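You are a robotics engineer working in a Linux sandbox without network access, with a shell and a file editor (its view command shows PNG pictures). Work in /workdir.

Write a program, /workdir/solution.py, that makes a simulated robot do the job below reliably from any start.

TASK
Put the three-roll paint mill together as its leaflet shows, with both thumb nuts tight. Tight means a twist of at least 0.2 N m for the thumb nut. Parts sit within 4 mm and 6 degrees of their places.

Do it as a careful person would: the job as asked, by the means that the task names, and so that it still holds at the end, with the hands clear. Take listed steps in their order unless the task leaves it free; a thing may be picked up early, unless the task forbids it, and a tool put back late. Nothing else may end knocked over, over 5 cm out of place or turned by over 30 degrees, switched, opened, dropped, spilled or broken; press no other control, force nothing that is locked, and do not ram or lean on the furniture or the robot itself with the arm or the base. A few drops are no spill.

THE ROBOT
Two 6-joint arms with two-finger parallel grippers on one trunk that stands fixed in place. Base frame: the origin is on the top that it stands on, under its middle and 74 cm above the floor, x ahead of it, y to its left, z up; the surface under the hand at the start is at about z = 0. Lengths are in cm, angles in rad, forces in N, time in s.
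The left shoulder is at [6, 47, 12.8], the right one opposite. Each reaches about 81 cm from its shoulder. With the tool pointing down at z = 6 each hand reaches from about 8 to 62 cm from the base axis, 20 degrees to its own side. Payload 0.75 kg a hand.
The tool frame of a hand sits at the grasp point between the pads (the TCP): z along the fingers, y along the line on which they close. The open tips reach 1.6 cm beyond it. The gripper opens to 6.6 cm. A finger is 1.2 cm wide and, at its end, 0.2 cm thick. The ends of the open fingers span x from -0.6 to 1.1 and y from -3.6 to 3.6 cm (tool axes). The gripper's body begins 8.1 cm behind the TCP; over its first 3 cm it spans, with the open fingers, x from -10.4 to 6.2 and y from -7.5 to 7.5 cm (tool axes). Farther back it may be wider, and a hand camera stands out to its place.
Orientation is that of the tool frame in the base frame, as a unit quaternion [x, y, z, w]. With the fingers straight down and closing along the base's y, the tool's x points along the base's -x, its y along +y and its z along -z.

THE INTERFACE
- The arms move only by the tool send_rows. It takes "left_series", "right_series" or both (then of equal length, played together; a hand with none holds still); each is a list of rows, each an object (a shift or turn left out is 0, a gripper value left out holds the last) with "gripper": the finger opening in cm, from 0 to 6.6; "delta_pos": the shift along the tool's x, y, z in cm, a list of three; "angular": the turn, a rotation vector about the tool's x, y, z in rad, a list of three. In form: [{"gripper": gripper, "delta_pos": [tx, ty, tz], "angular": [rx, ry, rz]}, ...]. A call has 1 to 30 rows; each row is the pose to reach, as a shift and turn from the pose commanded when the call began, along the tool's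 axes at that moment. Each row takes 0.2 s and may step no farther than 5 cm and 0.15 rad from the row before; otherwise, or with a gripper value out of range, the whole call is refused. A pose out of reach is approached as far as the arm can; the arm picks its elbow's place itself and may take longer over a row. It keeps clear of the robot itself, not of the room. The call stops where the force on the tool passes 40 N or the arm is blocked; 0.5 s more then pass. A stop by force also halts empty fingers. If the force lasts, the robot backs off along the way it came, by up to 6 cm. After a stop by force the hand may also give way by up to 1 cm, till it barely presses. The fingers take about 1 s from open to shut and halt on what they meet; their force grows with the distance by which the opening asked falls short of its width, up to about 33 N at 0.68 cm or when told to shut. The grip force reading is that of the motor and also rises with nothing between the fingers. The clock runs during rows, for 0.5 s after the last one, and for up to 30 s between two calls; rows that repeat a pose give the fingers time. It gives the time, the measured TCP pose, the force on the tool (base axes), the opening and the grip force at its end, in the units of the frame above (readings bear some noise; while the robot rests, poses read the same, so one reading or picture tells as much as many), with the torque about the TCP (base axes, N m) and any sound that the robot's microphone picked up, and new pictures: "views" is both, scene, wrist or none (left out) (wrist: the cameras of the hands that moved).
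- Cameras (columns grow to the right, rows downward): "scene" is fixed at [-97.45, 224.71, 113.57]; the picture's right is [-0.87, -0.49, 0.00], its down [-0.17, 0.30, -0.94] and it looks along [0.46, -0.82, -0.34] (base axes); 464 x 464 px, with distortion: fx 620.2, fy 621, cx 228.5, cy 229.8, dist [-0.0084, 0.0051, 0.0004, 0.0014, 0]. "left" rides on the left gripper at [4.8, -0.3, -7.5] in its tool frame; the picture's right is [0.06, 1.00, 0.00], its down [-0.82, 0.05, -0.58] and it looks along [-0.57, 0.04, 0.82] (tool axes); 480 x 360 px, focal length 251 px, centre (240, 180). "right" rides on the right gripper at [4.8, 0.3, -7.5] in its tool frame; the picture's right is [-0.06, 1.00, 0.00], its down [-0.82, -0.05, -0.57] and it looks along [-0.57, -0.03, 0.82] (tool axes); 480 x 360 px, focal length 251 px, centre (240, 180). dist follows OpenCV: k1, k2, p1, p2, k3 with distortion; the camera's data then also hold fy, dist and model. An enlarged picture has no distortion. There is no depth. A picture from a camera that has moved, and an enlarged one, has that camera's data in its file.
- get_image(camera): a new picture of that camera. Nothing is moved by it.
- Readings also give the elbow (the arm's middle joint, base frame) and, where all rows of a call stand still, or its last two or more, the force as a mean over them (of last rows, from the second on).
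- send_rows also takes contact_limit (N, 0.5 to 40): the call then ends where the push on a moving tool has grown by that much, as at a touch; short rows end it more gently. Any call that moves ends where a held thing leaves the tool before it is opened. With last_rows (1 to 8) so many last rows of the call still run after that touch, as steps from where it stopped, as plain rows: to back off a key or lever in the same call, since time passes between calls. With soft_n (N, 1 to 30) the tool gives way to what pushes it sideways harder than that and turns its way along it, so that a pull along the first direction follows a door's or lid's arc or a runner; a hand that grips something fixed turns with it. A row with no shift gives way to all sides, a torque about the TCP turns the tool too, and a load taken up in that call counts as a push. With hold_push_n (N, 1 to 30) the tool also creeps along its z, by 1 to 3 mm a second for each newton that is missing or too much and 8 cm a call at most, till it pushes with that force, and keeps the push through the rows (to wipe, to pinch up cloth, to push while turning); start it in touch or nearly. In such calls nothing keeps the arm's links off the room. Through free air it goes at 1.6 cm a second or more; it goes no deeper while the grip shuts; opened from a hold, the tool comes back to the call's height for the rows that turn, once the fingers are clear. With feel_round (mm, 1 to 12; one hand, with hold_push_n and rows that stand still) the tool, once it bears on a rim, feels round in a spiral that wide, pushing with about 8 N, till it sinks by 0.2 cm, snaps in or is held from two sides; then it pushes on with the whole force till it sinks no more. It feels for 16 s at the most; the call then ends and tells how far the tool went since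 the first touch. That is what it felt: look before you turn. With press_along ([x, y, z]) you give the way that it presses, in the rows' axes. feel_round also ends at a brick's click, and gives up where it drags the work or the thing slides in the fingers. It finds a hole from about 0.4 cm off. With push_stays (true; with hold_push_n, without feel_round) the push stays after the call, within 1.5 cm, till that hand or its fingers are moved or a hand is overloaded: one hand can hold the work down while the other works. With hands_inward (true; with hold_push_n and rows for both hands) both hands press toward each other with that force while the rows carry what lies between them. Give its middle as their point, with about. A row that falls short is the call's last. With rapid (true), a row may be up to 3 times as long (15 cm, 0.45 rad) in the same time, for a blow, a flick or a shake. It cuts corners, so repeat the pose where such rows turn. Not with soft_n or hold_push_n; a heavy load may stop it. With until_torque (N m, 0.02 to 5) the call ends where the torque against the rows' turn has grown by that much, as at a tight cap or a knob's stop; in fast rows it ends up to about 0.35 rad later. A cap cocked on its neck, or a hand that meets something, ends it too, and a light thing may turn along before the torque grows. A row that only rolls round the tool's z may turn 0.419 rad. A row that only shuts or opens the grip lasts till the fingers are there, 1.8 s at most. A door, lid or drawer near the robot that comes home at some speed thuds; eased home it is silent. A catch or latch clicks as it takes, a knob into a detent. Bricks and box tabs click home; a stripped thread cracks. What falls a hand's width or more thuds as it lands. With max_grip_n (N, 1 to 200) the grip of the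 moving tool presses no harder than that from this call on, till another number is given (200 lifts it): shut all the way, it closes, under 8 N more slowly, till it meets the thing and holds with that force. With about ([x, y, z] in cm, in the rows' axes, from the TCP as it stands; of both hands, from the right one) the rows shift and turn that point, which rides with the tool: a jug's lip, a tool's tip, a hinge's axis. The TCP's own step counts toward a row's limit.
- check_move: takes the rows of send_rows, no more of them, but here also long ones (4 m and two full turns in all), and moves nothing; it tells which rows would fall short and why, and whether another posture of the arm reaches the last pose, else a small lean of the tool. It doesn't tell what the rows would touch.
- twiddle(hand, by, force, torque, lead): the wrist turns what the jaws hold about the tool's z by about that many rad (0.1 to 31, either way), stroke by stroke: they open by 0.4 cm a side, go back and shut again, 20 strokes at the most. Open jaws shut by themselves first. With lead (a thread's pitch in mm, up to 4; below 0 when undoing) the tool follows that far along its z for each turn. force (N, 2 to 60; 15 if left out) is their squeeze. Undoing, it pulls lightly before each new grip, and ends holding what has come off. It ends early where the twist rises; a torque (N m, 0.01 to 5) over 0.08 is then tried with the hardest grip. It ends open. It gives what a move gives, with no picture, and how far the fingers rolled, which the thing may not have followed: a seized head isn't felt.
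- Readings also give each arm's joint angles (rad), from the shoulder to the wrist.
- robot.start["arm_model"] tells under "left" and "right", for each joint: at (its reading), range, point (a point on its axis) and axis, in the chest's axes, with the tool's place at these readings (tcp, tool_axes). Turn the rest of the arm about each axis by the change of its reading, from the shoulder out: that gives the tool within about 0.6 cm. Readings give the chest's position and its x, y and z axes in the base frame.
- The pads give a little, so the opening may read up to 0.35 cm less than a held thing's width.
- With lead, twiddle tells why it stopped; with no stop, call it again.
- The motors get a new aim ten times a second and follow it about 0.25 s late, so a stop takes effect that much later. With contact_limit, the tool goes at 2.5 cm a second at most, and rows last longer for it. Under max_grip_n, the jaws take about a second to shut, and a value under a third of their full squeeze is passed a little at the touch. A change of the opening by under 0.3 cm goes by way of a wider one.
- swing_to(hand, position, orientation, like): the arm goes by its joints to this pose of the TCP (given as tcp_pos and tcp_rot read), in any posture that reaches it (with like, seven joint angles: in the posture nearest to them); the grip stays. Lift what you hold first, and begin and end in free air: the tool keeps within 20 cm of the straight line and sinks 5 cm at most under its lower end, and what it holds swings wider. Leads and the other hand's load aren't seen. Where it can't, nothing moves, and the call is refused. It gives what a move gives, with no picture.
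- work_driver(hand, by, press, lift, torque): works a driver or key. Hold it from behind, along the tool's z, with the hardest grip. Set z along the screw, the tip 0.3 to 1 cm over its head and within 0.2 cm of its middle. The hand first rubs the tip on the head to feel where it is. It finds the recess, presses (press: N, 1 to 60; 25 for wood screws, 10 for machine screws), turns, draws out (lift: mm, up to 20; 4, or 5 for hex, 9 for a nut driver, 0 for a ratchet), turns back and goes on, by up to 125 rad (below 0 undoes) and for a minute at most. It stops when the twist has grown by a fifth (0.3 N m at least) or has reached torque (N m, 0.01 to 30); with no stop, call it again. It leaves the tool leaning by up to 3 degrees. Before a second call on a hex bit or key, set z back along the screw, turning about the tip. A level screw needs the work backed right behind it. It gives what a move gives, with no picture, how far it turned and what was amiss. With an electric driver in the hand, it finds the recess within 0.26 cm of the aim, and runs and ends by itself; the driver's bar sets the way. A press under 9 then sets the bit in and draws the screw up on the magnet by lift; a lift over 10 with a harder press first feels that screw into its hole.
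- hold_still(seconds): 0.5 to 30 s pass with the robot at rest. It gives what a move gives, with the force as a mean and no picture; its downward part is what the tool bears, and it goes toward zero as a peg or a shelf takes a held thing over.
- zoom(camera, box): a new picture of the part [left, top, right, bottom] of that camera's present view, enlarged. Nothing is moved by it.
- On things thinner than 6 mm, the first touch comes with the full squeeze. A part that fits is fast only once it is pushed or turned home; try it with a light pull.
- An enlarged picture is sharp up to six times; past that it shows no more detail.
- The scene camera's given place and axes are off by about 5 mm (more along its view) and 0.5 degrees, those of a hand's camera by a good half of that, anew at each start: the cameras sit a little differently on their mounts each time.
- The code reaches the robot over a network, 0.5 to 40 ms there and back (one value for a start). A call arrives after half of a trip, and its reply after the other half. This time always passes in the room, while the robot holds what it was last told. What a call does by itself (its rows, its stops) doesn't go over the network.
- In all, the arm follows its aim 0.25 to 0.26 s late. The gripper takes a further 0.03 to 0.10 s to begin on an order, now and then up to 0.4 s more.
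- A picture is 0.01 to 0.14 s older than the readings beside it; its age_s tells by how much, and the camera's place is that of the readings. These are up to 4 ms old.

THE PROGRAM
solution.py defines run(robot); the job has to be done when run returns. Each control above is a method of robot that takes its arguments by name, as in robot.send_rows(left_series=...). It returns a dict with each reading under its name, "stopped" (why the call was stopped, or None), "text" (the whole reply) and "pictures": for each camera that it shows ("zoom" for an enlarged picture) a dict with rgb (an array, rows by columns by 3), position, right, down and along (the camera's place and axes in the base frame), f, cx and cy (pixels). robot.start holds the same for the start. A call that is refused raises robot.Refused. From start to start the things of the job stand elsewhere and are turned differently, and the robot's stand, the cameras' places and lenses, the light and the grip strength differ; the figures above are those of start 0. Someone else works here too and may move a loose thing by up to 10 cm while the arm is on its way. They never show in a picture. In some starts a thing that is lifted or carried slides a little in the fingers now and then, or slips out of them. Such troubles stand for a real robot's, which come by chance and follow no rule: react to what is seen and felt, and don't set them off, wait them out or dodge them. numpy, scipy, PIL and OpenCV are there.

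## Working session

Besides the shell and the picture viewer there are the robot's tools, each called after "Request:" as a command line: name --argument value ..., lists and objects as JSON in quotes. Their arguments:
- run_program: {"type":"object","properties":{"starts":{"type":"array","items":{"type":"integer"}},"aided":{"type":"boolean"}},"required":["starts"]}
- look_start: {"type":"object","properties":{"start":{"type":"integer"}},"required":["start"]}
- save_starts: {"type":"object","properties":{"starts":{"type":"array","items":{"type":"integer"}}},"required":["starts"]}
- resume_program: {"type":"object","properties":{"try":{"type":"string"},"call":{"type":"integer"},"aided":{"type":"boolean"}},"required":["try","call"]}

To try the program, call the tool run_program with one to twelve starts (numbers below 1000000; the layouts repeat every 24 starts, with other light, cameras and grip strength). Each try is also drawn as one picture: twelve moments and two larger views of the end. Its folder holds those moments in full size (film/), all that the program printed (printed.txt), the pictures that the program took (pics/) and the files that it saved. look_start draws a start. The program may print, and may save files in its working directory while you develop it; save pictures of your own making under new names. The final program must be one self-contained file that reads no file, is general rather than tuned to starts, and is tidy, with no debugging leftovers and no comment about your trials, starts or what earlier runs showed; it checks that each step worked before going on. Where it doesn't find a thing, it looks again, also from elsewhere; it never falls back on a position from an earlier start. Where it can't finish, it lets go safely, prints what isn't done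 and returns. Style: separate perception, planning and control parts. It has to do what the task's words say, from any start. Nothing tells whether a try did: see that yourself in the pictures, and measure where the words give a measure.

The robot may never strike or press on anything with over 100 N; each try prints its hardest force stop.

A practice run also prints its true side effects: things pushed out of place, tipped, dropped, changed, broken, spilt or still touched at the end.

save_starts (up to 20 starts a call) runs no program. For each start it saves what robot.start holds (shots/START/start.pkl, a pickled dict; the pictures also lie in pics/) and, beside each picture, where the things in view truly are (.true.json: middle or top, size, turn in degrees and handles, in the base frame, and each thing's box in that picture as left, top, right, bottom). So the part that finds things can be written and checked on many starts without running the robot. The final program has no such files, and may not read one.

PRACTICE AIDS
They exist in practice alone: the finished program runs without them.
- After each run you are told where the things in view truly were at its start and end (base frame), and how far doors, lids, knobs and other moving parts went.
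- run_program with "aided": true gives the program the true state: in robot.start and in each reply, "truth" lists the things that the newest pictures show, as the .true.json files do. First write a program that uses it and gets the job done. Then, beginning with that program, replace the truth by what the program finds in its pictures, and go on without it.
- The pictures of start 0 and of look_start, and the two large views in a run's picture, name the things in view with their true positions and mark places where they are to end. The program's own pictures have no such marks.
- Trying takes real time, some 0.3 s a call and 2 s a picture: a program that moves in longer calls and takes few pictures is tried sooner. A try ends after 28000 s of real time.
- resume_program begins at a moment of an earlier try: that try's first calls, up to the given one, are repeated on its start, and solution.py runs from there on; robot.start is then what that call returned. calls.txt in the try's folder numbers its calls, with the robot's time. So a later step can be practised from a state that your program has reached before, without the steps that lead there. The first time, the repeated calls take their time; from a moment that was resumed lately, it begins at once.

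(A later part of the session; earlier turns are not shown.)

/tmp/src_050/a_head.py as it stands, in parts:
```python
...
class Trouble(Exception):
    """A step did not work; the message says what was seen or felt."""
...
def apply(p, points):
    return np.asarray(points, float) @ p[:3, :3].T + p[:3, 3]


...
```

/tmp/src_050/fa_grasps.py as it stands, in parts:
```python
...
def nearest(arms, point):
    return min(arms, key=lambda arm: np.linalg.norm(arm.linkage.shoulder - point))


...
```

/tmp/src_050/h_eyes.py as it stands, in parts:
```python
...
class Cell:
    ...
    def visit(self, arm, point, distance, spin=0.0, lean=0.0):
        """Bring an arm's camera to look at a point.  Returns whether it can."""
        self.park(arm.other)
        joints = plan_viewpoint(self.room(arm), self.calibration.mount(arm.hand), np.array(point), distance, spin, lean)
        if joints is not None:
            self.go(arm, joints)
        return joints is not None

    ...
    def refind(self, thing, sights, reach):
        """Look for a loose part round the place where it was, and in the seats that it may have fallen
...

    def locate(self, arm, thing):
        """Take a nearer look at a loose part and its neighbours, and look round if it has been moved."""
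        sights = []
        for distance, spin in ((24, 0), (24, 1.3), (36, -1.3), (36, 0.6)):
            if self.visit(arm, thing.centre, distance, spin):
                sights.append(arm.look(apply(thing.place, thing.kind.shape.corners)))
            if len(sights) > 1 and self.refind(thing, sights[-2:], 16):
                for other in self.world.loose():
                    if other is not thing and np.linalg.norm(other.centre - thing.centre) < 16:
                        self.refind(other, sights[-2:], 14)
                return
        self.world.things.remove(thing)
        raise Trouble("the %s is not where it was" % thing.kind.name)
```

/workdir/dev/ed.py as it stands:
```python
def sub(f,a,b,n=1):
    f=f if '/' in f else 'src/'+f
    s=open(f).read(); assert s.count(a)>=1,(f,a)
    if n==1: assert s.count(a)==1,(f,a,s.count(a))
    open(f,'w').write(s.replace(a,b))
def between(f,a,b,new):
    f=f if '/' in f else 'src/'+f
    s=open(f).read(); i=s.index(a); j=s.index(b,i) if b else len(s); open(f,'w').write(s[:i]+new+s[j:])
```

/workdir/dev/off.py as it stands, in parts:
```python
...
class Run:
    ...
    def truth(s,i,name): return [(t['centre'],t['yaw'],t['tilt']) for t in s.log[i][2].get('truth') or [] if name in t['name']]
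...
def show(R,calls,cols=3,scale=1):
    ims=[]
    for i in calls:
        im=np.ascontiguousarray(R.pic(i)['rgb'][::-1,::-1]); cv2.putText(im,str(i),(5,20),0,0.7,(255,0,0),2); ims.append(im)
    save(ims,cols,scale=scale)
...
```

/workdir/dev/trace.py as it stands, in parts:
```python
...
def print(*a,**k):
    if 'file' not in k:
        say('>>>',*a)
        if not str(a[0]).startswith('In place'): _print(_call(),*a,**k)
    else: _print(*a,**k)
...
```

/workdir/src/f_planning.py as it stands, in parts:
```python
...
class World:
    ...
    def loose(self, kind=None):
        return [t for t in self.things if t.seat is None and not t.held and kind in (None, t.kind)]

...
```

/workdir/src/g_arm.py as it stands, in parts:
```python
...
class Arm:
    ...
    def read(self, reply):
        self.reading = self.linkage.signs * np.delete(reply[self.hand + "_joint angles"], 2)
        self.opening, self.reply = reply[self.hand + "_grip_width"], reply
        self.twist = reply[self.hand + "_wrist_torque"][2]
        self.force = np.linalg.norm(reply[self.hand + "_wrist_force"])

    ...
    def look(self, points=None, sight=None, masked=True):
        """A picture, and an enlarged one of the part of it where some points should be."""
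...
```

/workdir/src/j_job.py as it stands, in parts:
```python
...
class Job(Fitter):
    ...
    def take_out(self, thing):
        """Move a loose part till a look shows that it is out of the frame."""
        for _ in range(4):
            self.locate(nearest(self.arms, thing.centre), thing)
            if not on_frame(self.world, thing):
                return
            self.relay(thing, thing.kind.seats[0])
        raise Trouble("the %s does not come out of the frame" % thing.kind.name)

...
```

```bash
cd /workdir && cat src/d_vision.py src/da_search.py
```

```text
# ======================================================================================
# Perception: fitting shapes to pictures
# ======================================================================================

# What each material looks like: its blueness (B - R) / (B + R), and its log brightness
# against the table's (nan where it varies too much to tell).
BLUENESS = np.array([0, 0.55, -0.65, 0.05, 0, 0, -0.42, 0, 0, np.nan])
BRIGHTNESS = np.array([0, -0.9, np.nan, -0.5, np.nan, -1.7, -0.6, np.nan, np.nan, np.nan])
SHADING = 0.45
GLARING_BRASS = (250, 205, 70)  # stands in where a highlight has bleached brass to a pale yellow


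class View:
    """One picture of a hand camera, white-balanced, with its lens.  `fingers` is their shape and
    pose in the camera: what they cover is left out."""

    def __init__(self, picture, gains=(1, 1, 1), fingers=None):
        self.picture, self.fingers = picture, fingers
        self.f, self.centre = picture["f"], np.array([picture["cx"] - 0.5, picture["cy"] - 0.5])
        self.raw = picture["rgb"].astype(np.float32) * np.array(gains, np.float32)
        glare = (picture["rgb"][..., :2].min(2) > 248) & (picture["rgb"][..., 2] < 248)
        self.raw[glare & (self.raw[..., 2] < 0.95 * self.raw[..., 1])] = GLARING_BRASS
        self.rgb = cv2.GaussianBlur(self.raw, (0, 0), 0.7)
        self.up = np.array([picture[axis][2] for axis in ("right", "down", "along")])
        self.clear = np.ones(self.rgb.shape[:2], np.uint8)
        for solid in fingers[0].solids if fingers else ():
            outline = cv2.convexHull(self.project(apply(fingers[1], solid.corners)).round().astype(np.int32))
            cv2.fillConvexPoly(self.clear, outline, 0)
        self.clear = cv2.erode(self.clear, np.ones((3, 3)), iterations=2 + int(self.f / 250), borderValue=0)

    def project(self, points):
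        return self.centre + self.f * points[..., :2] / np.maximum(points[..., 2:], 1e-3)

    def rays(self, pixels):
        return np.concatenate([(pixels - self.centre) / self.f, np.ones(pixels.shape[:-1] + (1,))], -1)

    def grid(self, stride):
        rows, columns = self.clear.shape
        return np.stack(np.meshgrid(np.arange(0, columns, stride), np.arange(0, rows, stride)), -1)

    def holds(self, pixels):
        index = np.clip(pixels + 0.5, 0, np.array(self.clear.shape[::-1]) - 1).astype(int)
        return self.clear[index[..., 1], index[..., 0]] > 0


def read_at(image, pixels):
    """Bilinear values of an image at a 2-D array of pixels."""
    return cv2.remap(image, pixels.astype(np.float32), None, cv2.INTER_LINEAR, borderMode=cv2.BORDER_REPLICATE)


def looks(rgb):
    """Blueness and log brightness, along the last axis."""
    red, blue = rgb[..., 0], rgb[..., 2]
    return np.stack([(blue - red) / (blue + red + 20), np.log((red + rgb[..., 1] + blue) / 3 + 8)], -1)


def cast_scene(scene, rays):
    """First hits of camera rays in a scene, which is a list of (shape, pose in the camera)."""
    depth, material, normal = np.full(len(rays), np.inf), np.full(len(rays), TABLE), np.zeros((len(rays), 3))
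    directions = unit(rays)
    for shape, place in scene:
        centre = apply(place, shape.centre)
        along = directions @ centre
        index = np.flatnonzero(centre @ centre - np.maximum(along, 0) ** 2 < shape.radius ** 2)
        if len(index):
            d, m, n = shape.cast(inv(place)[:3, 3], rays[index] @ place[:3, :3])
            nearer = d < depth[index]
            index = index[nearer]
            depth[index], material[index], normal[index] = d[nearer], m[nearer], n[nearer] @ place[:3, :3].T
    return depth, material, normal


class Edges:
    """The edges of a shape that a view should show, and the materials on their two sides."""

    def __init__(self, shape, place, view, others=(), spacing=4.0):
        rows = shape.edges(inv(place)[:3, 3])
        seen = apply(place, rows[:, :3])
        pixels = view.project(seen)
        along = view.project(seen + EDGE_STEP * rows[:, 3:6] @ place[:3, :3].T) - pixels
        length = np.linalg.norm(along, axis=1)
        usable = (seen[:, 2] > 2) & view.holds(pixels)
        turn = np.floor(np.cumsum(np.where(usable, np.minimum(length / spacing, 1), 0)))
        index = np.flatnonzero(usable & (np.diff(turn, prepend=0) > 0))
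        along = unit(along[index])
        pixels, normals, depth = pixels[index], np.column_stack([-along[:, 1], along[:, 0]]), seen[index, 2]

        rays = view.rays(pixels + np.array([-0.6, 0.6, -2.2, 2.2])[:, None, None] * normals).reshape(-1, 3)
        d, m, n = (a.reshape(4, len(index), *a.shape[1:]) for a in cast_scene([(shape, place), *others], rays))
        broad = (m[:2] == m[2:]).all(0)
        d, m, n = np.minimum(d[:2], 1e3), m[:2], n[:2]
        slack = 0.1 + 2.0 * np.sqrt(depth / view.f)
        own = np.abs(d - depth) < slack
        in_sight = own.any(0) & (d.min(0) > depth - slack)
        crease = (n[0] * n[1]).sum(1) < 0.8
        step = np.abs(d[0] - d[1]) > slack + 0.1
        keep = in_sight & broad & ((m[0] != m[1]) | crease | step) & (m != GRANITE).any(0)
        self.view, self.index = view, index[keep]
        self.points, self.normals, self.trust = rows[self.index, :3], normals[keep], rows[self.index, 6]
        self.pixels, m, n = pixels[keep], m[:, keep], n[:, keep]

        # The changes of tint, light and roughness that are due from one side to the other.
        shade = BRIGHTNESS[m] + SHADING * (n @ view.up - 1) * (m != TABLE)
        self.tint_due, self.light_due = (np.nan_to_num(a[1] - a[0])[:, None] for a in (BLUENESS[m], shade))
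        self.rough_due = ((m[1] == GRANITE) * 1.0 - (m[0] == GRANITE))[:, None]
        self.own_tint, self.open_side = BLUENESS[m][:, :, None], np.isin(m, (TABLE, HOLE))[:, :, None]
        self.taps = np.arange(-3, 4) if self.rough_due.any() else np.array([-3, 0, 3])
        self.tap_step = np.where(self.rough_due[:, 0] != 0, np.maximum(0.15 * view.f / depth[keep], 1.2), 0.5)

    def __len__(self):
        return len(self.points)

    def sample(self, pixels):
        """Mean colour and its scatter along each edge's direction (axis 0), at some pixels for each."""
        along = self.tap_step[:, None, None] * self.normals[:, None, ::-1] * [1, -1]
        colours = np.stack([read_at(self.view.rgb, pixels + k * along) for k in self.taps])
        return np.dstack([colours.mean(0), 3 * colours[..., 1].std(0) * np.abs(self.rough_due)])

    def likeness(self, before, after):
        """How well the samples on the two sides of a line suit each edge, from 0 to 1."""
        tint, light = np.moveaxis(looks(np.stack([before, after])), -1, 0)
        rough = np.stack([side[..., 3] / (3 * side[..., 1] + 25) + 0.02 for side in (before, after)])
        astray = np.where(self.open_side, 0, np.maximum(np.abs(tint - self.own_tint) - 0.12, 0))
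        tint, light = tint[1] - tint[0], light[1] - light[0]
        tinted = np.abs(self.tint_due) > 0.3
        by_tint = np.where(tinted, 2.2 * tint / np.where(tinted, self.tint_due, 1) - 0.2,
                           self.open_side.any(0) * (np.abs(tint) - 0.1) / 0.15)
        by_light = np.clip((np.abs(light) - 0.02) / 0.16, 0, 1) * np.where(
            light * np.sign(self.light_due) > 0, 1, np.clip(1.3 - 2 * np.abs(self.light_due), 0, 1))
        by_rough = 1.3 - 2 * (rough[0] / rough[1]) ** self.rough_due
        smooth_outside = np.clip(1.7 - 12 * np.where(self.rough_due > 0, rough[0], rough[1]), 0, 1)
        other_cue = np.where(tinted, 0, np.maximum(by_light * smooth_outside, by_rough))
        return np.clip(np.maximum(by_tint, other_cue), 0, 1) * np.exp(-(astray ** 2).sum(0) / 0.3 ** 2)

    def search(self, reach, count=4):
        """The best few places along each edge's normal where the picture has such an edge."""
        steps = np.arange(-reach - 2, reach + 3)
        line = self.pixels[:, None] + steps[:, None] * self.normals[:, None]
        samples = self.sample(line)
        slope = np.linalg.norm(samples[:, 2:] - samples[:, :-2], axis=2)
        left, middle, right = slope[:, :-2], slope[:, 1:-1], slope[:, 2:]
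        peak = (middle > left) & (middle >= right) & self.view.holds(line[:, 2:-2])
        quality = peak * self.likeness(samples[:, :-4], samples[:, 4:])
        quality *= 0.5 + 0.5 * middle / ((middle * (quality > 0.2)).max(1, keepdims=True) + 1e-6).clip(middle)
        offset = steps[2:-2] + 0.5 * (left - right) / np.minimum(left - 2 * middle + right, -1e-6)
        best = np.argsort(-quality, axis=1)[:, :count]
        self.quality = np.take_along_axis(quality, best, 1)
        self.offsets = np.where(self.quality > 0, np.take_along_axis(offset, best, 1), 0)

    def slide(self, reach, stride=2):
        """The best shift of all edges together, within reach pixels."""
        steps = np.arange(-reach, reach + 1, stride)
        shifts = np.stack(np.meshgrid(steps, steps), -1).reshape(-1, 2)
        middle, half = self.pixels[:, None] + shifts, stride * self.normals[:, None]
        likeness = self.likeness(self.sample(middle - half), self.sample(middle + half))
        return shifts[(self.trust @ (likeness * self.view.holds(middle))).argmax()]

    def jacobian(self, place):
        """How far each edge moves along its normal for a small step of the shape."""
        seen = apply(place, self.points)
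        pull = np.column_stack([self.normals, -(self.normals * seen[:, :2]).sum(1) / seen[:, 2]])
        pull = (pull * self.view.f / seen[:, 2:]) @ place[:3, :3]
        return np.hstack([pull, np.cross(self.points, pull)])


class Fit:
    """A shape's pose in the camera, its covariance, and the share of its edges that were found."""

    def __init__(self, place, covariance, score=0.0, count=0):
        self.place, self.covariance, self.score, self.count = place, covariance, score, count


EDGE_NOISE = 2.0


def fit_shape(shape, guess, covariance, views, others=(), start=None, reaches=(10, 5, 3)):
    """Pull a shape's edges onto those of the views.  guess and covariance are the prior."""
    place, prior = (guess if start is None else start), np.linalg.inv(covariance)
    result = Fit(place, covariance)
    for reach in reaches:
        edges = [e for e in (Edges(shape, place, view, others) for view in views) if len(e)]
        if sum(map(len, edges)) < 8:
            return Fit(place, covariance)
        for e in edges:
            e.search(reach)
        jacobian = np.vstack([e.jacobian(place) for e in edges])
        offsets, quality = np.vstack([e.offsets for e in edges]), np.vstack([e.quality for e in edges])
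        trust = np.concatenate([e.trust for e in edges])
        pull, step = prior @ to_step(inv(place) @ guess), np.zeros(6)
        for width in np.geomspace(0.6 * reach, max(0.6, 0.15 * reach), 8):
            vote = quality * np.exp(-0.5 * ((offsets - (jacobian @ step)[:, None]) / width) ** 2)
            total = vote.sum(1)
            weight = trust * total / (total + 0.15) / EDGE_NOISE ** 2
            aim = (vote * offsets).sum(1) / (total + 1e-9)
            information = prior + jacobian.T @ (weight[:, None] * jacobian)
            step = np.linalg.solve(information, pull + jacobian.T @ (weight * aim))
        found = (np.minimum(2 * quality, 1) * np.exp(-0.5 * ((offsets - (jacobian @ step)[:, None]) / 1.2) ** 4)).max(1)
        place = place @ to_pose(step)
        result = Fit(place, np.linalg.inv(information), found @ trust / trust.sum(), trust.sum())
    return result


def seek_shape(shape, guess, covariance, views, others=()):
    """fit_shape for a guess that may be far off: it also tries sliding the edges over the first view."""
    view, centre = views[0], apply(guess, shape.centre)
    doubt = carry(covariance, pose(-shape.centre))
    reach = 2.5 * view.f / np.linalg.norm(centre) * np.sqrt(np.linalg.eigvalsh(doubt[:3, :3]).max())
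    near = fit_shape(shape, guess, covariance, views, others, reaches=(7, 4, 3))
    edges = Edges(shape, guess, view, others if reach < 12 else (), spacing=6.0)
    if reach < 5 or len(edges) < 8:
        return near
    shift = edges.slide(2 * int(np.clip(reach / 2, 2, 18)))
    before, after = unit(view.rays(view.project(centre) + np.array([(0, 0), shift])))
    slid = pose(rotation=rot(np.cross(before, after))) @ guess
    far = fit_shape(shape, guess, covariance, views, others, slid, (8, 5, 3))
    return far if far.score > near.score + 0.02 else near


def white_balance(pictures):
    """Gains that make the bench grey, from one camera's pictures: it fills most of the pale parts
    of them that lie near the robot."""
    pale = [np.ones((1, 3))]
    for picture in pictures:
        view = View(picture)
        colours = cv2.blur(view.raw, (5, 5))[::4, ::4].reshape(-1, 3)
        ground = meet_level(camera_pose(picture), view.rays(view.grid(4)), 0).reshape(-1, 3)
        pale.append(colours[(colours.min(1) > 90) & (colours.max(1) < 245) & (colours.min(1) > 0.7 * colours.max(1))
                            & (np.abs(ground[:, 0] - 24) < 22) & (np.abs(ground[:, 1]) < 60)])
    pale = np.vstack(pale)
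    return np.median(pale.mean(1, keepdims=True) / pale, axis=0)


def camera_pose(picture):
    u, _, vt = np.linalg.svd(np.column_stack([picture["right"], picture["down"], picture["along"]]))
    return pose(picture["position"], u @ vt)


def meet_level(camera, rays, height):
    """Where a camera's rays meet a level plane."""
    rays = rays @ camera[:3, :3].T
    return camera[:3, 3] + rays * (height - camera[2, 3]) / np.minimum(rays[..., 2:], -1e-3)
# ======================================================================================
# Perception: finding things on the bench
# ======================================================================================

CELL = 0.4


def blur(image, sigma):
    return cv2.GaussianBlur(image, (0, 0), sigma)


def ramp(values, low, high):
    return np.clip((values - low) / (high - low), 0, 1)


def disc(radius):
    return cv2.getStructuringElement(cv2.MORPH_ELLIPSE, (2 * int(radius) + 1,) * 2)


def materials_of(view, pixels_per_cm):
    """For each of the materials up to PAPER, how much each pixel looks like it, from 0 to 1.

    Against the bench, sheet steel is a little bluer, and granite and paper are a little warmer,
    except where granite mirrors the blue frame."""
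    soft = blur(view.raw, 1.1)
    tint, brightness = looks(soft)[..., 0], soft.mean(2)
    green = (2 * soft[..., 1] - soft[..., 0] - soft[..., 2]) / (soft.sum(2) + soft[..., 1] + 40)
    light, grain = looks(view.raw)[..., 1], max(1.0, pixels_per_cm / 9)
    rough = blur(cv2.medianBlur(np.abs(blur(light, 0.5 * grain) - blur(light, 1.5 * grain)), 5), grain)
    grey, warm, coarse = ramp(np.abs(tint), 0.14, 0.09), ramp(tint, -0.12, -0.24), ramp(rough, 0.015, 0.035)
    bench = ramp(np.abs(tint), 0.022, 0.012) * ramp(rough, 0.03, 0.015) * ramp(brightness, 55, 85)
    blue, bluish = ramp(tint, 0.14, 0.26), grey * ramp(tint, 0.014, 0.028) * ramp(brightness, 25, 45)
    speckled = grey * coarse * ramp(tint, 0.02, 0.005) * ramp(blur(brightness, 0.2 * pixels_per_cm), 42, 65)
    patch = disc(0.8 * pixels_per_cm)
    granite = ramp(cv2.morphologyEx(speckled, cv2.MORPH_OPEN, patch), 0.1, 0.6)
    mirroring = np.minimum(cv2.dilate(granite, patch), cv2.dilate(blue, patch)) * grey * coarse
    return [bench, blue, warm * ramp(green, 0.01, 0.04), bluish, np.maximum(granite, mirroring),
            grey * ramp(brightness, 105, 70) * (1 - granite), warm * ramp(green, 0.04, 0.01), 1 - bench]


class Sight:
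    """The views of a hand's camera from one posture.  Its pose follows the calibration."""

    def __init__(self, hand, reading, calibration, view):
        self.hand, self.reading, self.calibration, self.views = hand, reading, calibration, [view]

    def camera(self, state=None):
        return self.calibration.camera(self.hand, self.reading, state)

    def placed(self, scene):
        """A scene in the camera's axes."""
        inward = inv(self.camera())
        return [(shape, inward @ place) for shape, place in scene]

    def materials(self):
        return materials_of(self.views[0], self.views[0].f / (self.camera()[2, 3] + 2))

    def agreement(self, shape, place, others):
        """How well the materials suit a shape at a pose in the camera, from -1 to 1, and the
        share of the shape that is in view.  Its main material must not go on beyond its outline."""
        view = self.views[0]
        corners = view.project(apply(place, shape.corners))
        low, high = corners.min(0) - 7, corners.max(0) + 7
        pixels = np.stack(np.meshgrid(*np.linspace(low, high, 44).T), -1)
        rays = view.rays(pixels).reshape(-1, 3)
        depth, material = (a.reshape(44, 44) for a in cast_scene([(shape, place)], rays)[:2])
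        other_depth = cast_scene(others, rays)[0].reshape(44, 44)
        shown = view.holds(pixels) & (depth < other_depth + 0.5)
        size = 1 + 2 * np.round(66 / (high - low)[::-1]).astype(int)
        inner = ndimage.minimum_filter(material, size) == ndimage.maximum_filter(material, size)
        parts = [read_at(self.materials[m], pixels)[shown & inner & (material == m)] for m in range(BLUE, STEEL)]
        weights = np.sqrt([len(part) for part in parts])
        fits = [2 * part.mean() - 1 if len(part) else 0 for part in parts]
        outside = view.holds(pixels) & inner & np.isinf(depth) & np.isinf(other_depth)
        outside &= ndimage.maximum_filter(np.isfinite(depth), 2 * size + 3)
        main = BLUE + weights.argmax()
        spill = (main != PAPER) * read_at(self.materials[main], pixels)[outside].sum() / (outside.sum() + 1)
        return (weights @ fits / (weights.sum() + 1e-9) - 2 * max(0, spill - 0.1),
                shown.sum() / max(1, np.isfinite(depth).sum()))


class Chart:
    """A part of the bench as several sights show it, seen from straight above.

    Only a thing's true height brings the sights into agreement, so drawings on the leaflet do
    not pass for parts.  What the known `scene` hides or accounts for is left out."""

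    def __init__(self, sights, area, scene, cell=CELL):
        self.cells = np.stack(np.meshgrid(*(np.arange(*span, cell) for span in area), indexing="ij"), -1)
        self.sights, self.layers = [], {}
        for sight in sights:
            rays = sight.views[0].rays(sight.views[0].grid(3))
            depth, material, _ = cast_scene(sight.placed(scene), rays.reshape(-1, 3))
            depth = cv2.erode(np.minimum(depth, 1e3).reshape(rays.shape[:2]).astype(np.float32), disc(1))
            self.sights.append((sight, depth, material.reshape(depth.shape)))

    def level(self, height):
        """For each sight: where it has the cells of a level, how steeply it looks down on them
        (0 where they are out of view), and how far behind them the known scene lies."""
        points = np.dstack([self.cells, np.full(self.cells.shape[:2], height)])
        for sight, depth, known in self.sights:
            view, inward = sight.views[0], inv(sight.camera())
            seen = apply(inward, points)
            pixels = view.project(seen)
            steepness = np.maximum(-unit(seen) @ inward[:3, 2], 0) * view.holds(pixels) * (seen[..., 2] > 5)
            yield sight, known, pixels, steepness, read_at(depth, pixels / 3) - seen[..., 2]

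    def layer(self, material, height):
        """The mean share of a material at a level.  It fades where no sight has a say."""
        if (material, height) not in self.layers:
            total, weight = 0, 0.02
            for sight, known, pixels, steepness, behind in self.level(height):
                due = cv2.dilate((known == material).astype(np.float32), disc(1))
                say = steepness ** 4 * (behind > -0.5)
                total = total + say * read_at(sight.materials[material], pixels) * (1 - read_at(due, pixels / 3))
                weight = weight + say
            self.layers[material, height] = (total / weight).astype(np.float32)
        return self.layers[material, height]

    def peaks(self, stencil, count, least=0.25):
        """The places where the chart is most like a stencil: pairs of likeness and pose."""
        scores = np.zeros((len(stencil.yaws), *self.cells.shape[:2]), np.float32)
        for key, (points, weights) in stencil.groups.items():
            for score, yaw in zip(scores, stencil.yaws):
                index = np.round(points @ rot(Z * yaw)[:2, :2].T / CELL).astype(int)
                reach = np.abs(index).max(0)
                kernel = np.zeros(2 * reach + 1, np.float32)
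                np.add.at(kernel, tuple((index + reach).T), weights)
                score += cv2.filter2D(self.layer(*key), -1, kernel, borderType=cv2.BORDER_CONSTANT)
        found = []
        while len(found) < count and scores.max() > least:
            k, i, j = np.unravel_index(scores.argmax(), scores.shape)
            found.append((scores[k, i, j], pose((*self.cells[i, j], 0), rot(Z * stencil.yaws[k])) @ stencil.rest))
            apart = np.linalg.norm(self.cells - self.cells[i, j], axis=2) > stencil.size
            scores[np.abs(wrap(stencil.yaws - stencil.yaws[k])) < 0.9] *= apart
        return found


def resting(shape, rotation=None):
    """The pose of a shape that is turned so and lies on the bench, with its middle over the origin."""
    place = pose(rotation=rotation) @ pose(-shape.centre)
    return shifted(place, -Z * apply(place, shape.corners)[:, 2].min())


class Stencil:
    """What a shape at rest shows from above: its materials at their heights, weighted so that a
    perfect match sums to 1, and a margin in which its main material has to end."""

    MARGIN = 1.2

    def __init__(self, shape, rotation=None, lift=0.0, yaws=range(0, 360, 10)):
        self.rest = shifted(resting(shape, rotation), lift * Z)
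        extent = np.abs(apply(self.rest, shape.corners)).max(0)
        self.yaws, self.size = np.array(yaws) * DEG, max(2.0, 0.7 * extent[:2].max())
        cells = np.stack(np.meshgrid(*(np.arange(-e, e, CELL / 2) for e in extent[:2] + self.MARGIN)), -1)
        eye, inward = Z * 1e4, inv(self.rest)
        rays = (np.dstack([cells, np.zeros(cells.shape[:2])]) - eye).reshape(-1, 3) @ inward[:3, :3].T
        depth, material = (a.reshape(cells.shape[:2]) for a in shape.cast(apply(inward, eye), rays)[:2])
        step = max(1.0, round(extent[2] / 5))
        height = np.round(eye[2] * (1 - np.minimum(depth, 1)) / step) * step
        roots = np.sqrt([(material == m).sum() * (TABLE < m < STEEL) for m in range(HOLE + 1)])
        distance, nearest = ndimage.distance_transform_edt(material != roots.argmax(), CELL / 2, return_indices=True)
        margin = (material == TABLE) & (distance > 0.3) & (distance < self.MARGIN)
        weights = ((roots > 0) / np.maximum(roots, 1))[material] / roots.sum() - 0.7 * margin / margin.sum()
        keys = np.dstack([np.where(margin, roots.argmax(), material), np.where(margin, height[tuple(nearest)], height)])
        self.groups = {}
        for key in np.unique(keys[weights != 0], axis=0):
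            chosen = (keys == key).all(2) & (weights != 0)
            self.groups[int(key[0]), key[1]] = cells[chosen], weights[chosen]


class Clutter:
    """Whatever else stands on the bench: the columns of space that no sight shows to be empty."""

    STEP, LOW, TOP = 0.8, 7, 24

    def __init__(self, sights, area, scene):
        chart = Chart(sights, area, scene, self.STEP)
        bare = {sight: cv2.erode(blur(sight.materials[TABLE], 1.0), disc(2)) for sight in sights}
        columns = [np.ones(chart.cells.shape[:2], bool)]
        for height in np.arange(self.STEP, self.TOP, self.STEP):
            empty, filled = 0, 0
            for sight, _, pixels, steepness, behind in chart.level(height):
                has_say, is_bare = (steepness > 0.4) & (behind > 500), read_at(bare[sight], pixels) > 0.5
                empty, filled = empty + (has_say & is_bare), filled + (has_say & ~is_bare)
            columns.append(columns[-1] & (filled >= 2) & (filled > 4 * empty))
        self.field = self.distances(np.dstack([columns[1], *columns[1:], np.zeros_like(columns[0])]))
        self.corner = np.append(chart.cells[0, 0], 0)

    def distances(self, solid):
        """How far each cell is from the solid ones.  Shadows and the blur round known things make low
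        columns too, so these count for less."""
        def signed(solid):
            solid[0, 0, 0] = True
            return self.STEP * (ndimage.distance_transform_edt(~solid) - ndimage.distance_transform_edt(solid))

        low = np.arange(solid.shape[2]) * self.STEP < self.LOW
        return np.minimum(signed(solid & solid[..., [low.sum()]]), signed(solid) + low) + 0.5

    def distance(self, points):
        """How far points are from the clutter."""
        index = (points - self.corner) / self.STEP
        inner = index.clip(0, np.array(self.field.shape) - 1)
        beyond = self.STEP * np.linalg.norm(index - inner, axis=1)
        return ndimage.map_coordinates(self.field, inner.T, order=1) + beyond


class Finding:
    """Where a shape seems to be; merit runs from 0 to 1."""

    def __init__(self, merit, place, shape=None):
        self.merit, self.place, self.shape = merit, place, shape

    def __gt__(self, other):
        return self.merit > other.merit


def examine(sights, shape, place, doubt, scene, most=3):
    """Fit a shape near a pose in the sights that show it best."""
    ranked = []
    for sight in sights:
        camera, view = sight.camera(), sight.views[0]
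        centre = apply(inv(camera) @ place, shape.centre)
        if centre[2] > 5 and view.holds(view.project(apply(inv(camera) @ place, shape.corners))).mean() > 0.3:
            shown = sight.agreement(shape, inv(camera) @ place, sight.placed(scene))[1]
            ranked.append((shown ** 2 * max(0.1, -unit(centre) @ camera[2, :3]) / np.linalg.norm(centre), sight))
    merits, places, weights = [], [], []
    for weight, sight in sorted(ranked, key=lambda entry: -entry[0])[:most]:
        camera, others = sight.camera(), sight.placed(scene)
        fit = seek_shape(shape, inv(camera) @ place, doubt, sight.views, others)
        agreement, shown = sight.agreement(shape, fit.place, others)
        merits.append(fit.score * max(agreement, 0) * min(1, 2 * shown))
        places.append(to_step(inv(place) @ camera @ fit.place))
        weights.append(weight + 1e-9)
    if not merits:
        return Finding(0.0, place)
    step = np.average(places, 0, np.multiply(weights, np.square(merits) + 1e-6))
    return Finding(np.average(merits, weights=weights), place @ to_pose(step), shape)


class Pattern:
    """How to look for a shape: the merit that a finding needs, the ways in which the shape may
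    rest, and how far it may be from these."""

    def __init__(self, shape, least, doubt, *stencils):
        self.shape, self.least, self.doubt = shape, least, doubt
        self.stencils = [Stencil(shape, **options) for options in stencils or [{}]]

    def examine(self, sights, place, scene):
        return examine(sights, self.shape, place, turned_about_centre(self.doubt, self.shape, place), scene)

    def search(self, sights, area, scene, hints=(), count=6):
        """The best place for the shape in an area of the bench or at some hinted poses, or None."""
        chart = Chart(sights, area, scene)
        peaks = sorted((peak for s in self.stencils for peak in chart.peaks(s, count)), key=lambda peak: -peak[0])
        places = [place for likeness, place in peaks[:2 * count] if likeness > 0.6 * peaks[0][0]]
        best = Finding(0.0, None)
        for place in [*hints, *places]:
            best = max(best, self.examine(sights, place, scene))
        if best.merit > 0:
            best = max(best, self.examine(sights, best.place, scene))
        return best if best.merit > self.least else None


def turned_about_centre(doubt, shape, place):
    """A covariance given about a shape's middle and along the bench's axes, in the shape's own axes."""
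    return carry(doubt, pose(shape.centre, place[:3, :3].T))


def around(point, reach):
    return [(middle - reach, middle + reach) for middle in point[:2]]


# Parts are sought in this order, so that a roll with more gears can't pass for one with fewer.
ON_BENCH = spread((0.5, 0.5, 0.15), (1, 1, 5))
PATTERNS = {CRANK: Pattern(CRANK_ON_POST, 0.25, ON_BENCH),
            **{kind: Pattern(kind.shape, 0.15, spread(0.5, 5), {"lift": -0.3}, {"lift": 0.8}) for kind in ROLLS},
            **{kind: Pattern(kind.shape, 0.25, ON_BENCH) for kind in (CHUTE, HOPPER, COMB)},
            NUT: Pattern(NUT.shape, 0.4, ON_BENCH, {"yaws": [0]})}
FALLEN_PATTERNS = {kind: Pattern(kind.shape, 0.25, spread((0.5, 0.5, 0.15), (3, 3, 10)),
                                 *({"rotation": rest[:3, :3]} for rest in sum(kind.rests, []) if rest[2, 2] < 0.9))
                   for kind in (COMB, NUT, HOPPER, CRANK)}
RACK_PATTERN = Pattern(RACK, 0.3, ON_BENCH, {"yaws": range(0, 180, 10)})
FRAME_PATTERN = Pattern(FRAME, 0.3, spread(1.0, 5))
BOARD_PATTERN = Pattern(BOARD, 0.4, spread((2, 2, 0.3), (0.5, 1, 5)), *({"yaws": [yaw]} for yaw in (-7, 0, 7)))
```

```bash
cd /workdir && ls runs/053_start125/pics | grep png | tr '\n' ' ' | cut -c1-1800; echo; sed -n '225,246p' runs/053_start125/calls.txt | cut -c1-120; cat dev/off.py | head -50
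```

```text
000_left.png 000_right.png 000_scene.png 001_right.png 002_zoom.png 007_right.png 010_right.png 012_right.png 016_right.png 020_right.png 023_right.png 024_left.png 025_zoom.png 030_left.png 033_left.png 035_left.png 039_left.png 043_left.png 046_left.png 048_left.png 051_left.png 053_left.png 055_left.png 058_left.png 060_left.png 064_right.png 067_right.png 069_right.png 071_right.png 074_right.png 076_right.png 080_right.png 082_right.png 085_right.png 089_left.png 090_zoom.png 092_left.png 093_zoom.png 097_left.png 098_zoom.png 1007_right.png 100_left.png 1013_right.png 101_zoom.png 1021_right.png 1022_right.png 1023_zoom.png 1025_right.png 1026_right.png 1027_zoom.png 1029_right.png 1030_right.png 1031_zoom.png 111_left.png 115_left.png 118_left.png 132_left.png 140_left.png 147_left.png 156_right.png 157_right.png 158_zoom.png 161_right.png 162_zoom.png 164_right.png 165_zoom.png 168_right.png 169_zoom.png 171_right.png 172_zoom.png 183_right.png 187_right.png 192_right.png 203_right.png 213_right.png 217_right.png 223_right.png 224_right.png 225_zoom.png 230_left.png 231_zoom.png 233_left.png 234_zoom.png 237_left.png 238_zoom.png 240_left.png 241_zoom.png 254_left.png 264_left.png 265_zoom.png 267_left.png 268_zoom.png 272_left.png 273_zoom.png 278_left.png 279_zoom.png 293_left.png 296_left.png 299_left.png 312_left.png 316_left.png 321_left.png 324_left.png 328_left.png 340_left.png 346_left.png 356_left.png 361_left.png 366_left.png 370_left.png 387_left.png 395_left.png 404_left.png 415_left.png 419_left.png 434_left.png 435_zoom.png 437_left.png 438_zoom.png 442_left.png 443_zoom.png 447_left.png 448_zoom.png 458_left.png 464_left.png 470_left.png 485_left.png 494_right.png 495_right.png 496_zoom.png 498_right.png 499_zoom.png 501_right.png 502_zoom.png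 505

225 350.4 s send_rows
226 351.6 s send_rows
227 352.7 s send_rows
228 354.2 s send_rows
229 355.4 s send_rows
230 358.4 s send_rows
231 358.4 s get_image
232 358.4 s zoom
233 361.6 s send_rows
234 361.6 s get_image
235 361.6 s zoom
236 364.6 s send_rows
237 369.2 s send_rows
238 370.0 s send_rows
239 370.0 s get_image
240 370.0 s zoom
241 371.5 s send_rows
242 372.4 s send_rows
243 373.3 s send_rows
244 373.3 s get_image
245 373.4 s zoom
246 374.4 s send_rows
import glob,pickle,json,sys,os,time
for _f in sorted(glob.glob('/workdir/src/*.py'))+['/workdir/dev/rec.py']: exec(compile(open(_f).read(),_f,'exec'))
from PIL import Image
class Run:
    def __init__(s,name):
        s.dir=f"/workdir/runs/{name}"; s.log,s.notes=pickle.load(open(s.dir+'/log.pkl','rb'))
        s.files=sorted(glob.glob(s.dir+'/pics/*.png'),key=lambda f:int(os.path.basename(f).split('_')[0]))
        s.files=s.files[len(s.log[0][2]['pictures']):]
        s.index={}; k=0
        for i,(n,kw,r) in enumerate(s.log):
            if i==0: continue
            for c in sorted(r['pictures']): s.index[i,c]=s.files[k] if k<len(s.files) else None; k+=1
    def pic(s,i):
        c,p=list(s.log[i][2]['pictures'].items())[0]; return dict(p,rgb=np.array(Image.open(s.index[i,c]).convert('RGB')))
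    def reply(s,i):
        r=dict(s.log[i][2]); r['pictures']={c:dict(p,rgb=np.array(Image.open(s.index[i,c] if i else f'{s.dir}/pics/000_{c}.png').convert('RGB'))) for c,p in r['pictures'].items()}; return r
    def truth(s,i,name): return [(t['centre'],t['yaw'],t['tilt']) for t in s.log[i][2].get('truth') or [] if name in t['name']]
def draw(view,items,others=(),scale=1,rot180=True):
    im=np.clip(view.raw,0,255).astype(np.uint8)
    if scale!=1: im=cv2.resize(im,None,fx=scale,fy=scale,interpolation=cv2.INTER_CUBIC)
    for k,(shape,place) in enumerate(items):
        e=Edges(shape,place,view,list(others)+[x for j,x in enumerate(items) if j!=k])
        if not len(e): continue
        e.search(3)
        ok=((e.quality>0.3)&(np.abs(e.offsets)<1.3)).any(1)
        for p,o in zip(e.pixels,ok):
            cv2.circle(im,tuple(int(round(v)) for v in ((p+0.5)*scale-0.5)*8),8,(0,255,0) if o else (255,0,0),-1,cv2.LINE_AA,3)
    return np.ascontiguousarray(im[::-1,::-1]) if rot180 else im
def save(ims,cols,out='/tmp/m0.png',scale=1):
    h=max(i.shape[0] for i in ims); w=max(i.shape[1] for i in ims); rows=(len(ims)+cols-1)//cols
    M=np.zeros((rows*h,cols*w,3),np.uint8)
    for k,i in enumerate(ims): M[k//cols*h:k//cols*h+i.shape[0],k%cols*w:k%cols*w+i.shape[1]]=i
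    if scale!=1: M=cv2.resize(M,None,fx=scale,fy=scale,interpolation=cv2.INTER_AREA)
    Image.fromarray(M).save(out)
def show(R,calls,cols=3,scale=1):
    ims=[]
    for i in calls:
        im=np.ascontiguousarray(R.pic(i)['rgb'][::-1,::-1]); cv2.putText(im,str(i),(5,20),0,0.7,(255,0,0),2); ims.append(im)
    save(ims,cols,scale=scale)
KINDS={k.name:k for k in LEAFLET_ORDER}
class Fake: Refused=KeyError
def offline(path):
    d=pickle.load(open('/workdir/runs/'+path+'.pkl','rb')); robot=Fake(); robot.start=d['start']; c=Job(robot); w=c.world
    c.calibration.state,c.calibration.covariance=d['state'],d['cov']; w.frame_found=True; w.fixtures={s:p for s,p in ((POST,d['post']),(LEAFLET,d['leaf']),(RACK,d.get('rack'))) if p is not None}; w.clutter=Clutter.__new__(Clutter); w.clutter.__dict__=d['clutter']; w.clutter.field=w.clutter.field if d.get('v2') else w.clutter.distances(w.clutter.field<0)
    for n,p,s in d['things']:
        t=Thing(KINDS[n],p); t.seat=s; w.things.append(t)
    for a,(sl,rep,g) in zip(c.arms,d['arms']): a.slack=sl; a.read(rep); a.gains=g
    return c
def armat(R,c,i):
    hand=R.log[i][1]['camera']; arm=c.left if hand=='left' else c.right
```

```bash
cd /workdir && python3 - <<'E'
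exec(open('dev/off.py').read())
R=Run('053_start125')
show(R,[231,232,234,235,239,240,244,245,259],3,0.75)
for i in (231,234,239,244,259): print(i,R.truth(i,'black-gear'))
E
```

```text
231 [([52.9, 10.6, 2.0], -82.0, 123)]
234 [([52.9, 10.6, 2.0], -82.0, 123)]
239 [([52.9, 10.6, 2.0], -82.0, 123)]
244 [([52.9, 10.6, 2.0], -82.0, 123)]
259 [([52.7, 10.7, 6.0], -80.0, 122)]
```

View /tmp/m0.png

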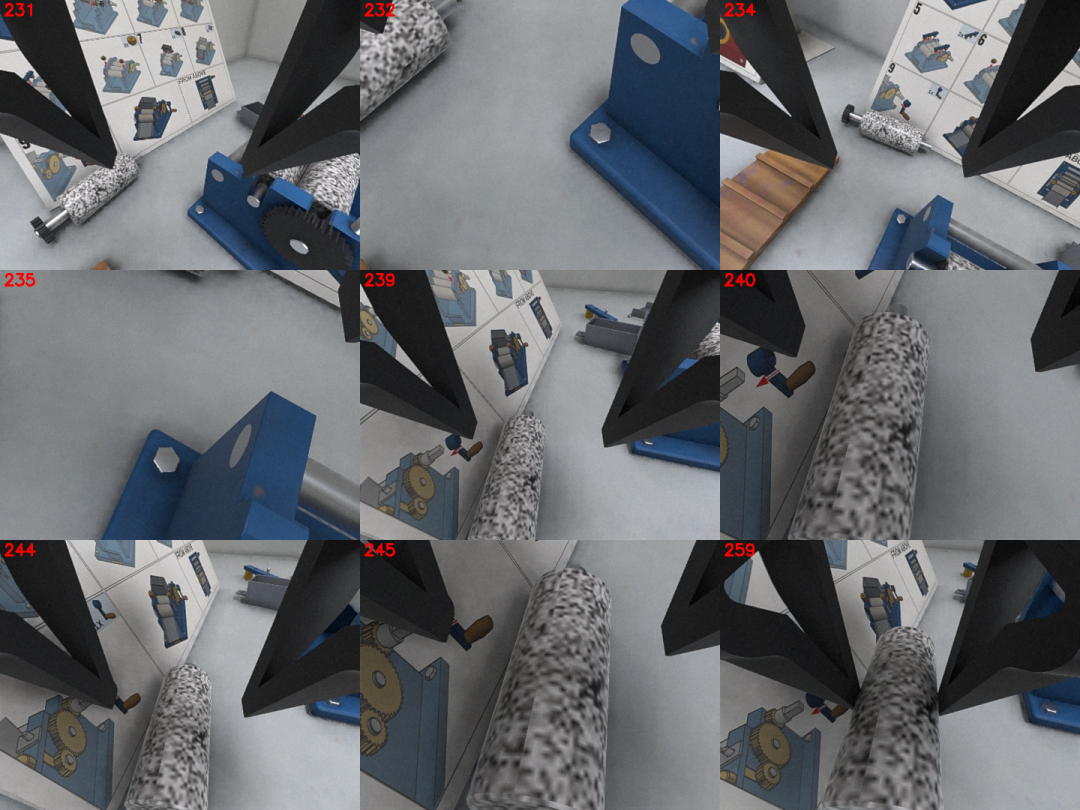

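```bash
cd /workdir && grep -n "locate(" src/*.py dev/*.py && python3 - <<'E'
exec(open('dev/ed.py').read())
between('h_eyes.py','    def locate(self, arm, thing):',None,'''    def locate(self, thing, again=True):
        """Take a nearer look at a loose part and its neighbours.  If it has been moved, look round for it,
        and then look at it once more where it is."""
        arm, expected, sights = nearest(self.arms, thing.centre), thing.centre, []
        for distance, spin in ((24, 0), (24, 1.3), (36, -1.3), (36, 0.6)):
            if self.visit(arm, expected, distance, spin):
                sights.append(arm.look(apply(thing.place, thing.kind.shape.corners)))
            if len(sights) > 1 and self.refind(thing, sights[-2:], 16):
                break
        else:
            self.world.things.remove(thing)
            raise Trouble("the %s is not where it was" % thing.kind.name)
        for other in self.world.loose():
            if other is not thing and np.linalg.norm(other.centre - thing.centre) < 16:
                self.refind(other, sights[-2:], 14)
        if again and np.linalg.norm((thing.centre - expected)[:2]) > 4:
            self.locate(thing, again=False)
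''')
sub('j_job.py','self.locate(nearest(self.arms, thing.centre), thing)','self.locate(thing)',2)
E
python3 dev/build.py rec trace; tail -25 src/h_eyes.py
```

```text
src/h_eyes.py:153:    def locate(self, arm, thing):
src/j_job.py:44:            self.locate(nearest(self.arms, thing.centre), thing)
src/j_job.py:62:            self.locate(nearest(self.arms, thing.centre), thing)
dev/x_end.py:6:            c.locate(c.left,th)
        """Look for a loose part round the place where it was, and in the seats that it may have fallen
        into from there.  Returns whether it was found."""
        kind, frame = thing.kind, self.calibration.frame()
        seats = [frame @ shifted(seat, left * unit(kind.way_in)) for seat in kind.seats for left in (0.1, 0.7)
                 if thing.handled and not self.world.seated_at(seat)]
        hints = [thing.place] + [seat for seat in seats if np.linalg.norm((seat - thing.place)[:2, 3]) < 5]
        return self.search(thing, sights, around(thing.centre, reach), hints, 3)

    def locate(self, thing, again=True):
        """Take a nearer look at a loose part and its neighbours.  If it has been moved, look round for it,
        and then look at it once more where it is."""
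        arm, expected, sights = nearest(self.arms, thing.centre), thing.centre, []
        for distance, spin in ((24, 0), (24, 1.3), (36, -1.3), (36, 0.6)):
            if self.visit(arm, expected, distance, spin):
                sights.append(arm.look(apply(thing.place, thing.kind.shape.corners)))
            if len(sights) > 1 and self.refind(thing, sights[-2:], 16):
                break
        else:
            self.world.things.remove(thing)
            raise Trouble("the %s is not where it was" % thing.kind.name)
        for other in self.world.loose():
            if other is not thing and np.linalg.norm(other.centre - thing.centre) < 16:
                self.refind(other, sights[-2:], 14)
        if again and np.linalg.norm((thing.centre - expected)[:2]) > 4:
            self.locate(thing, again=False)
```

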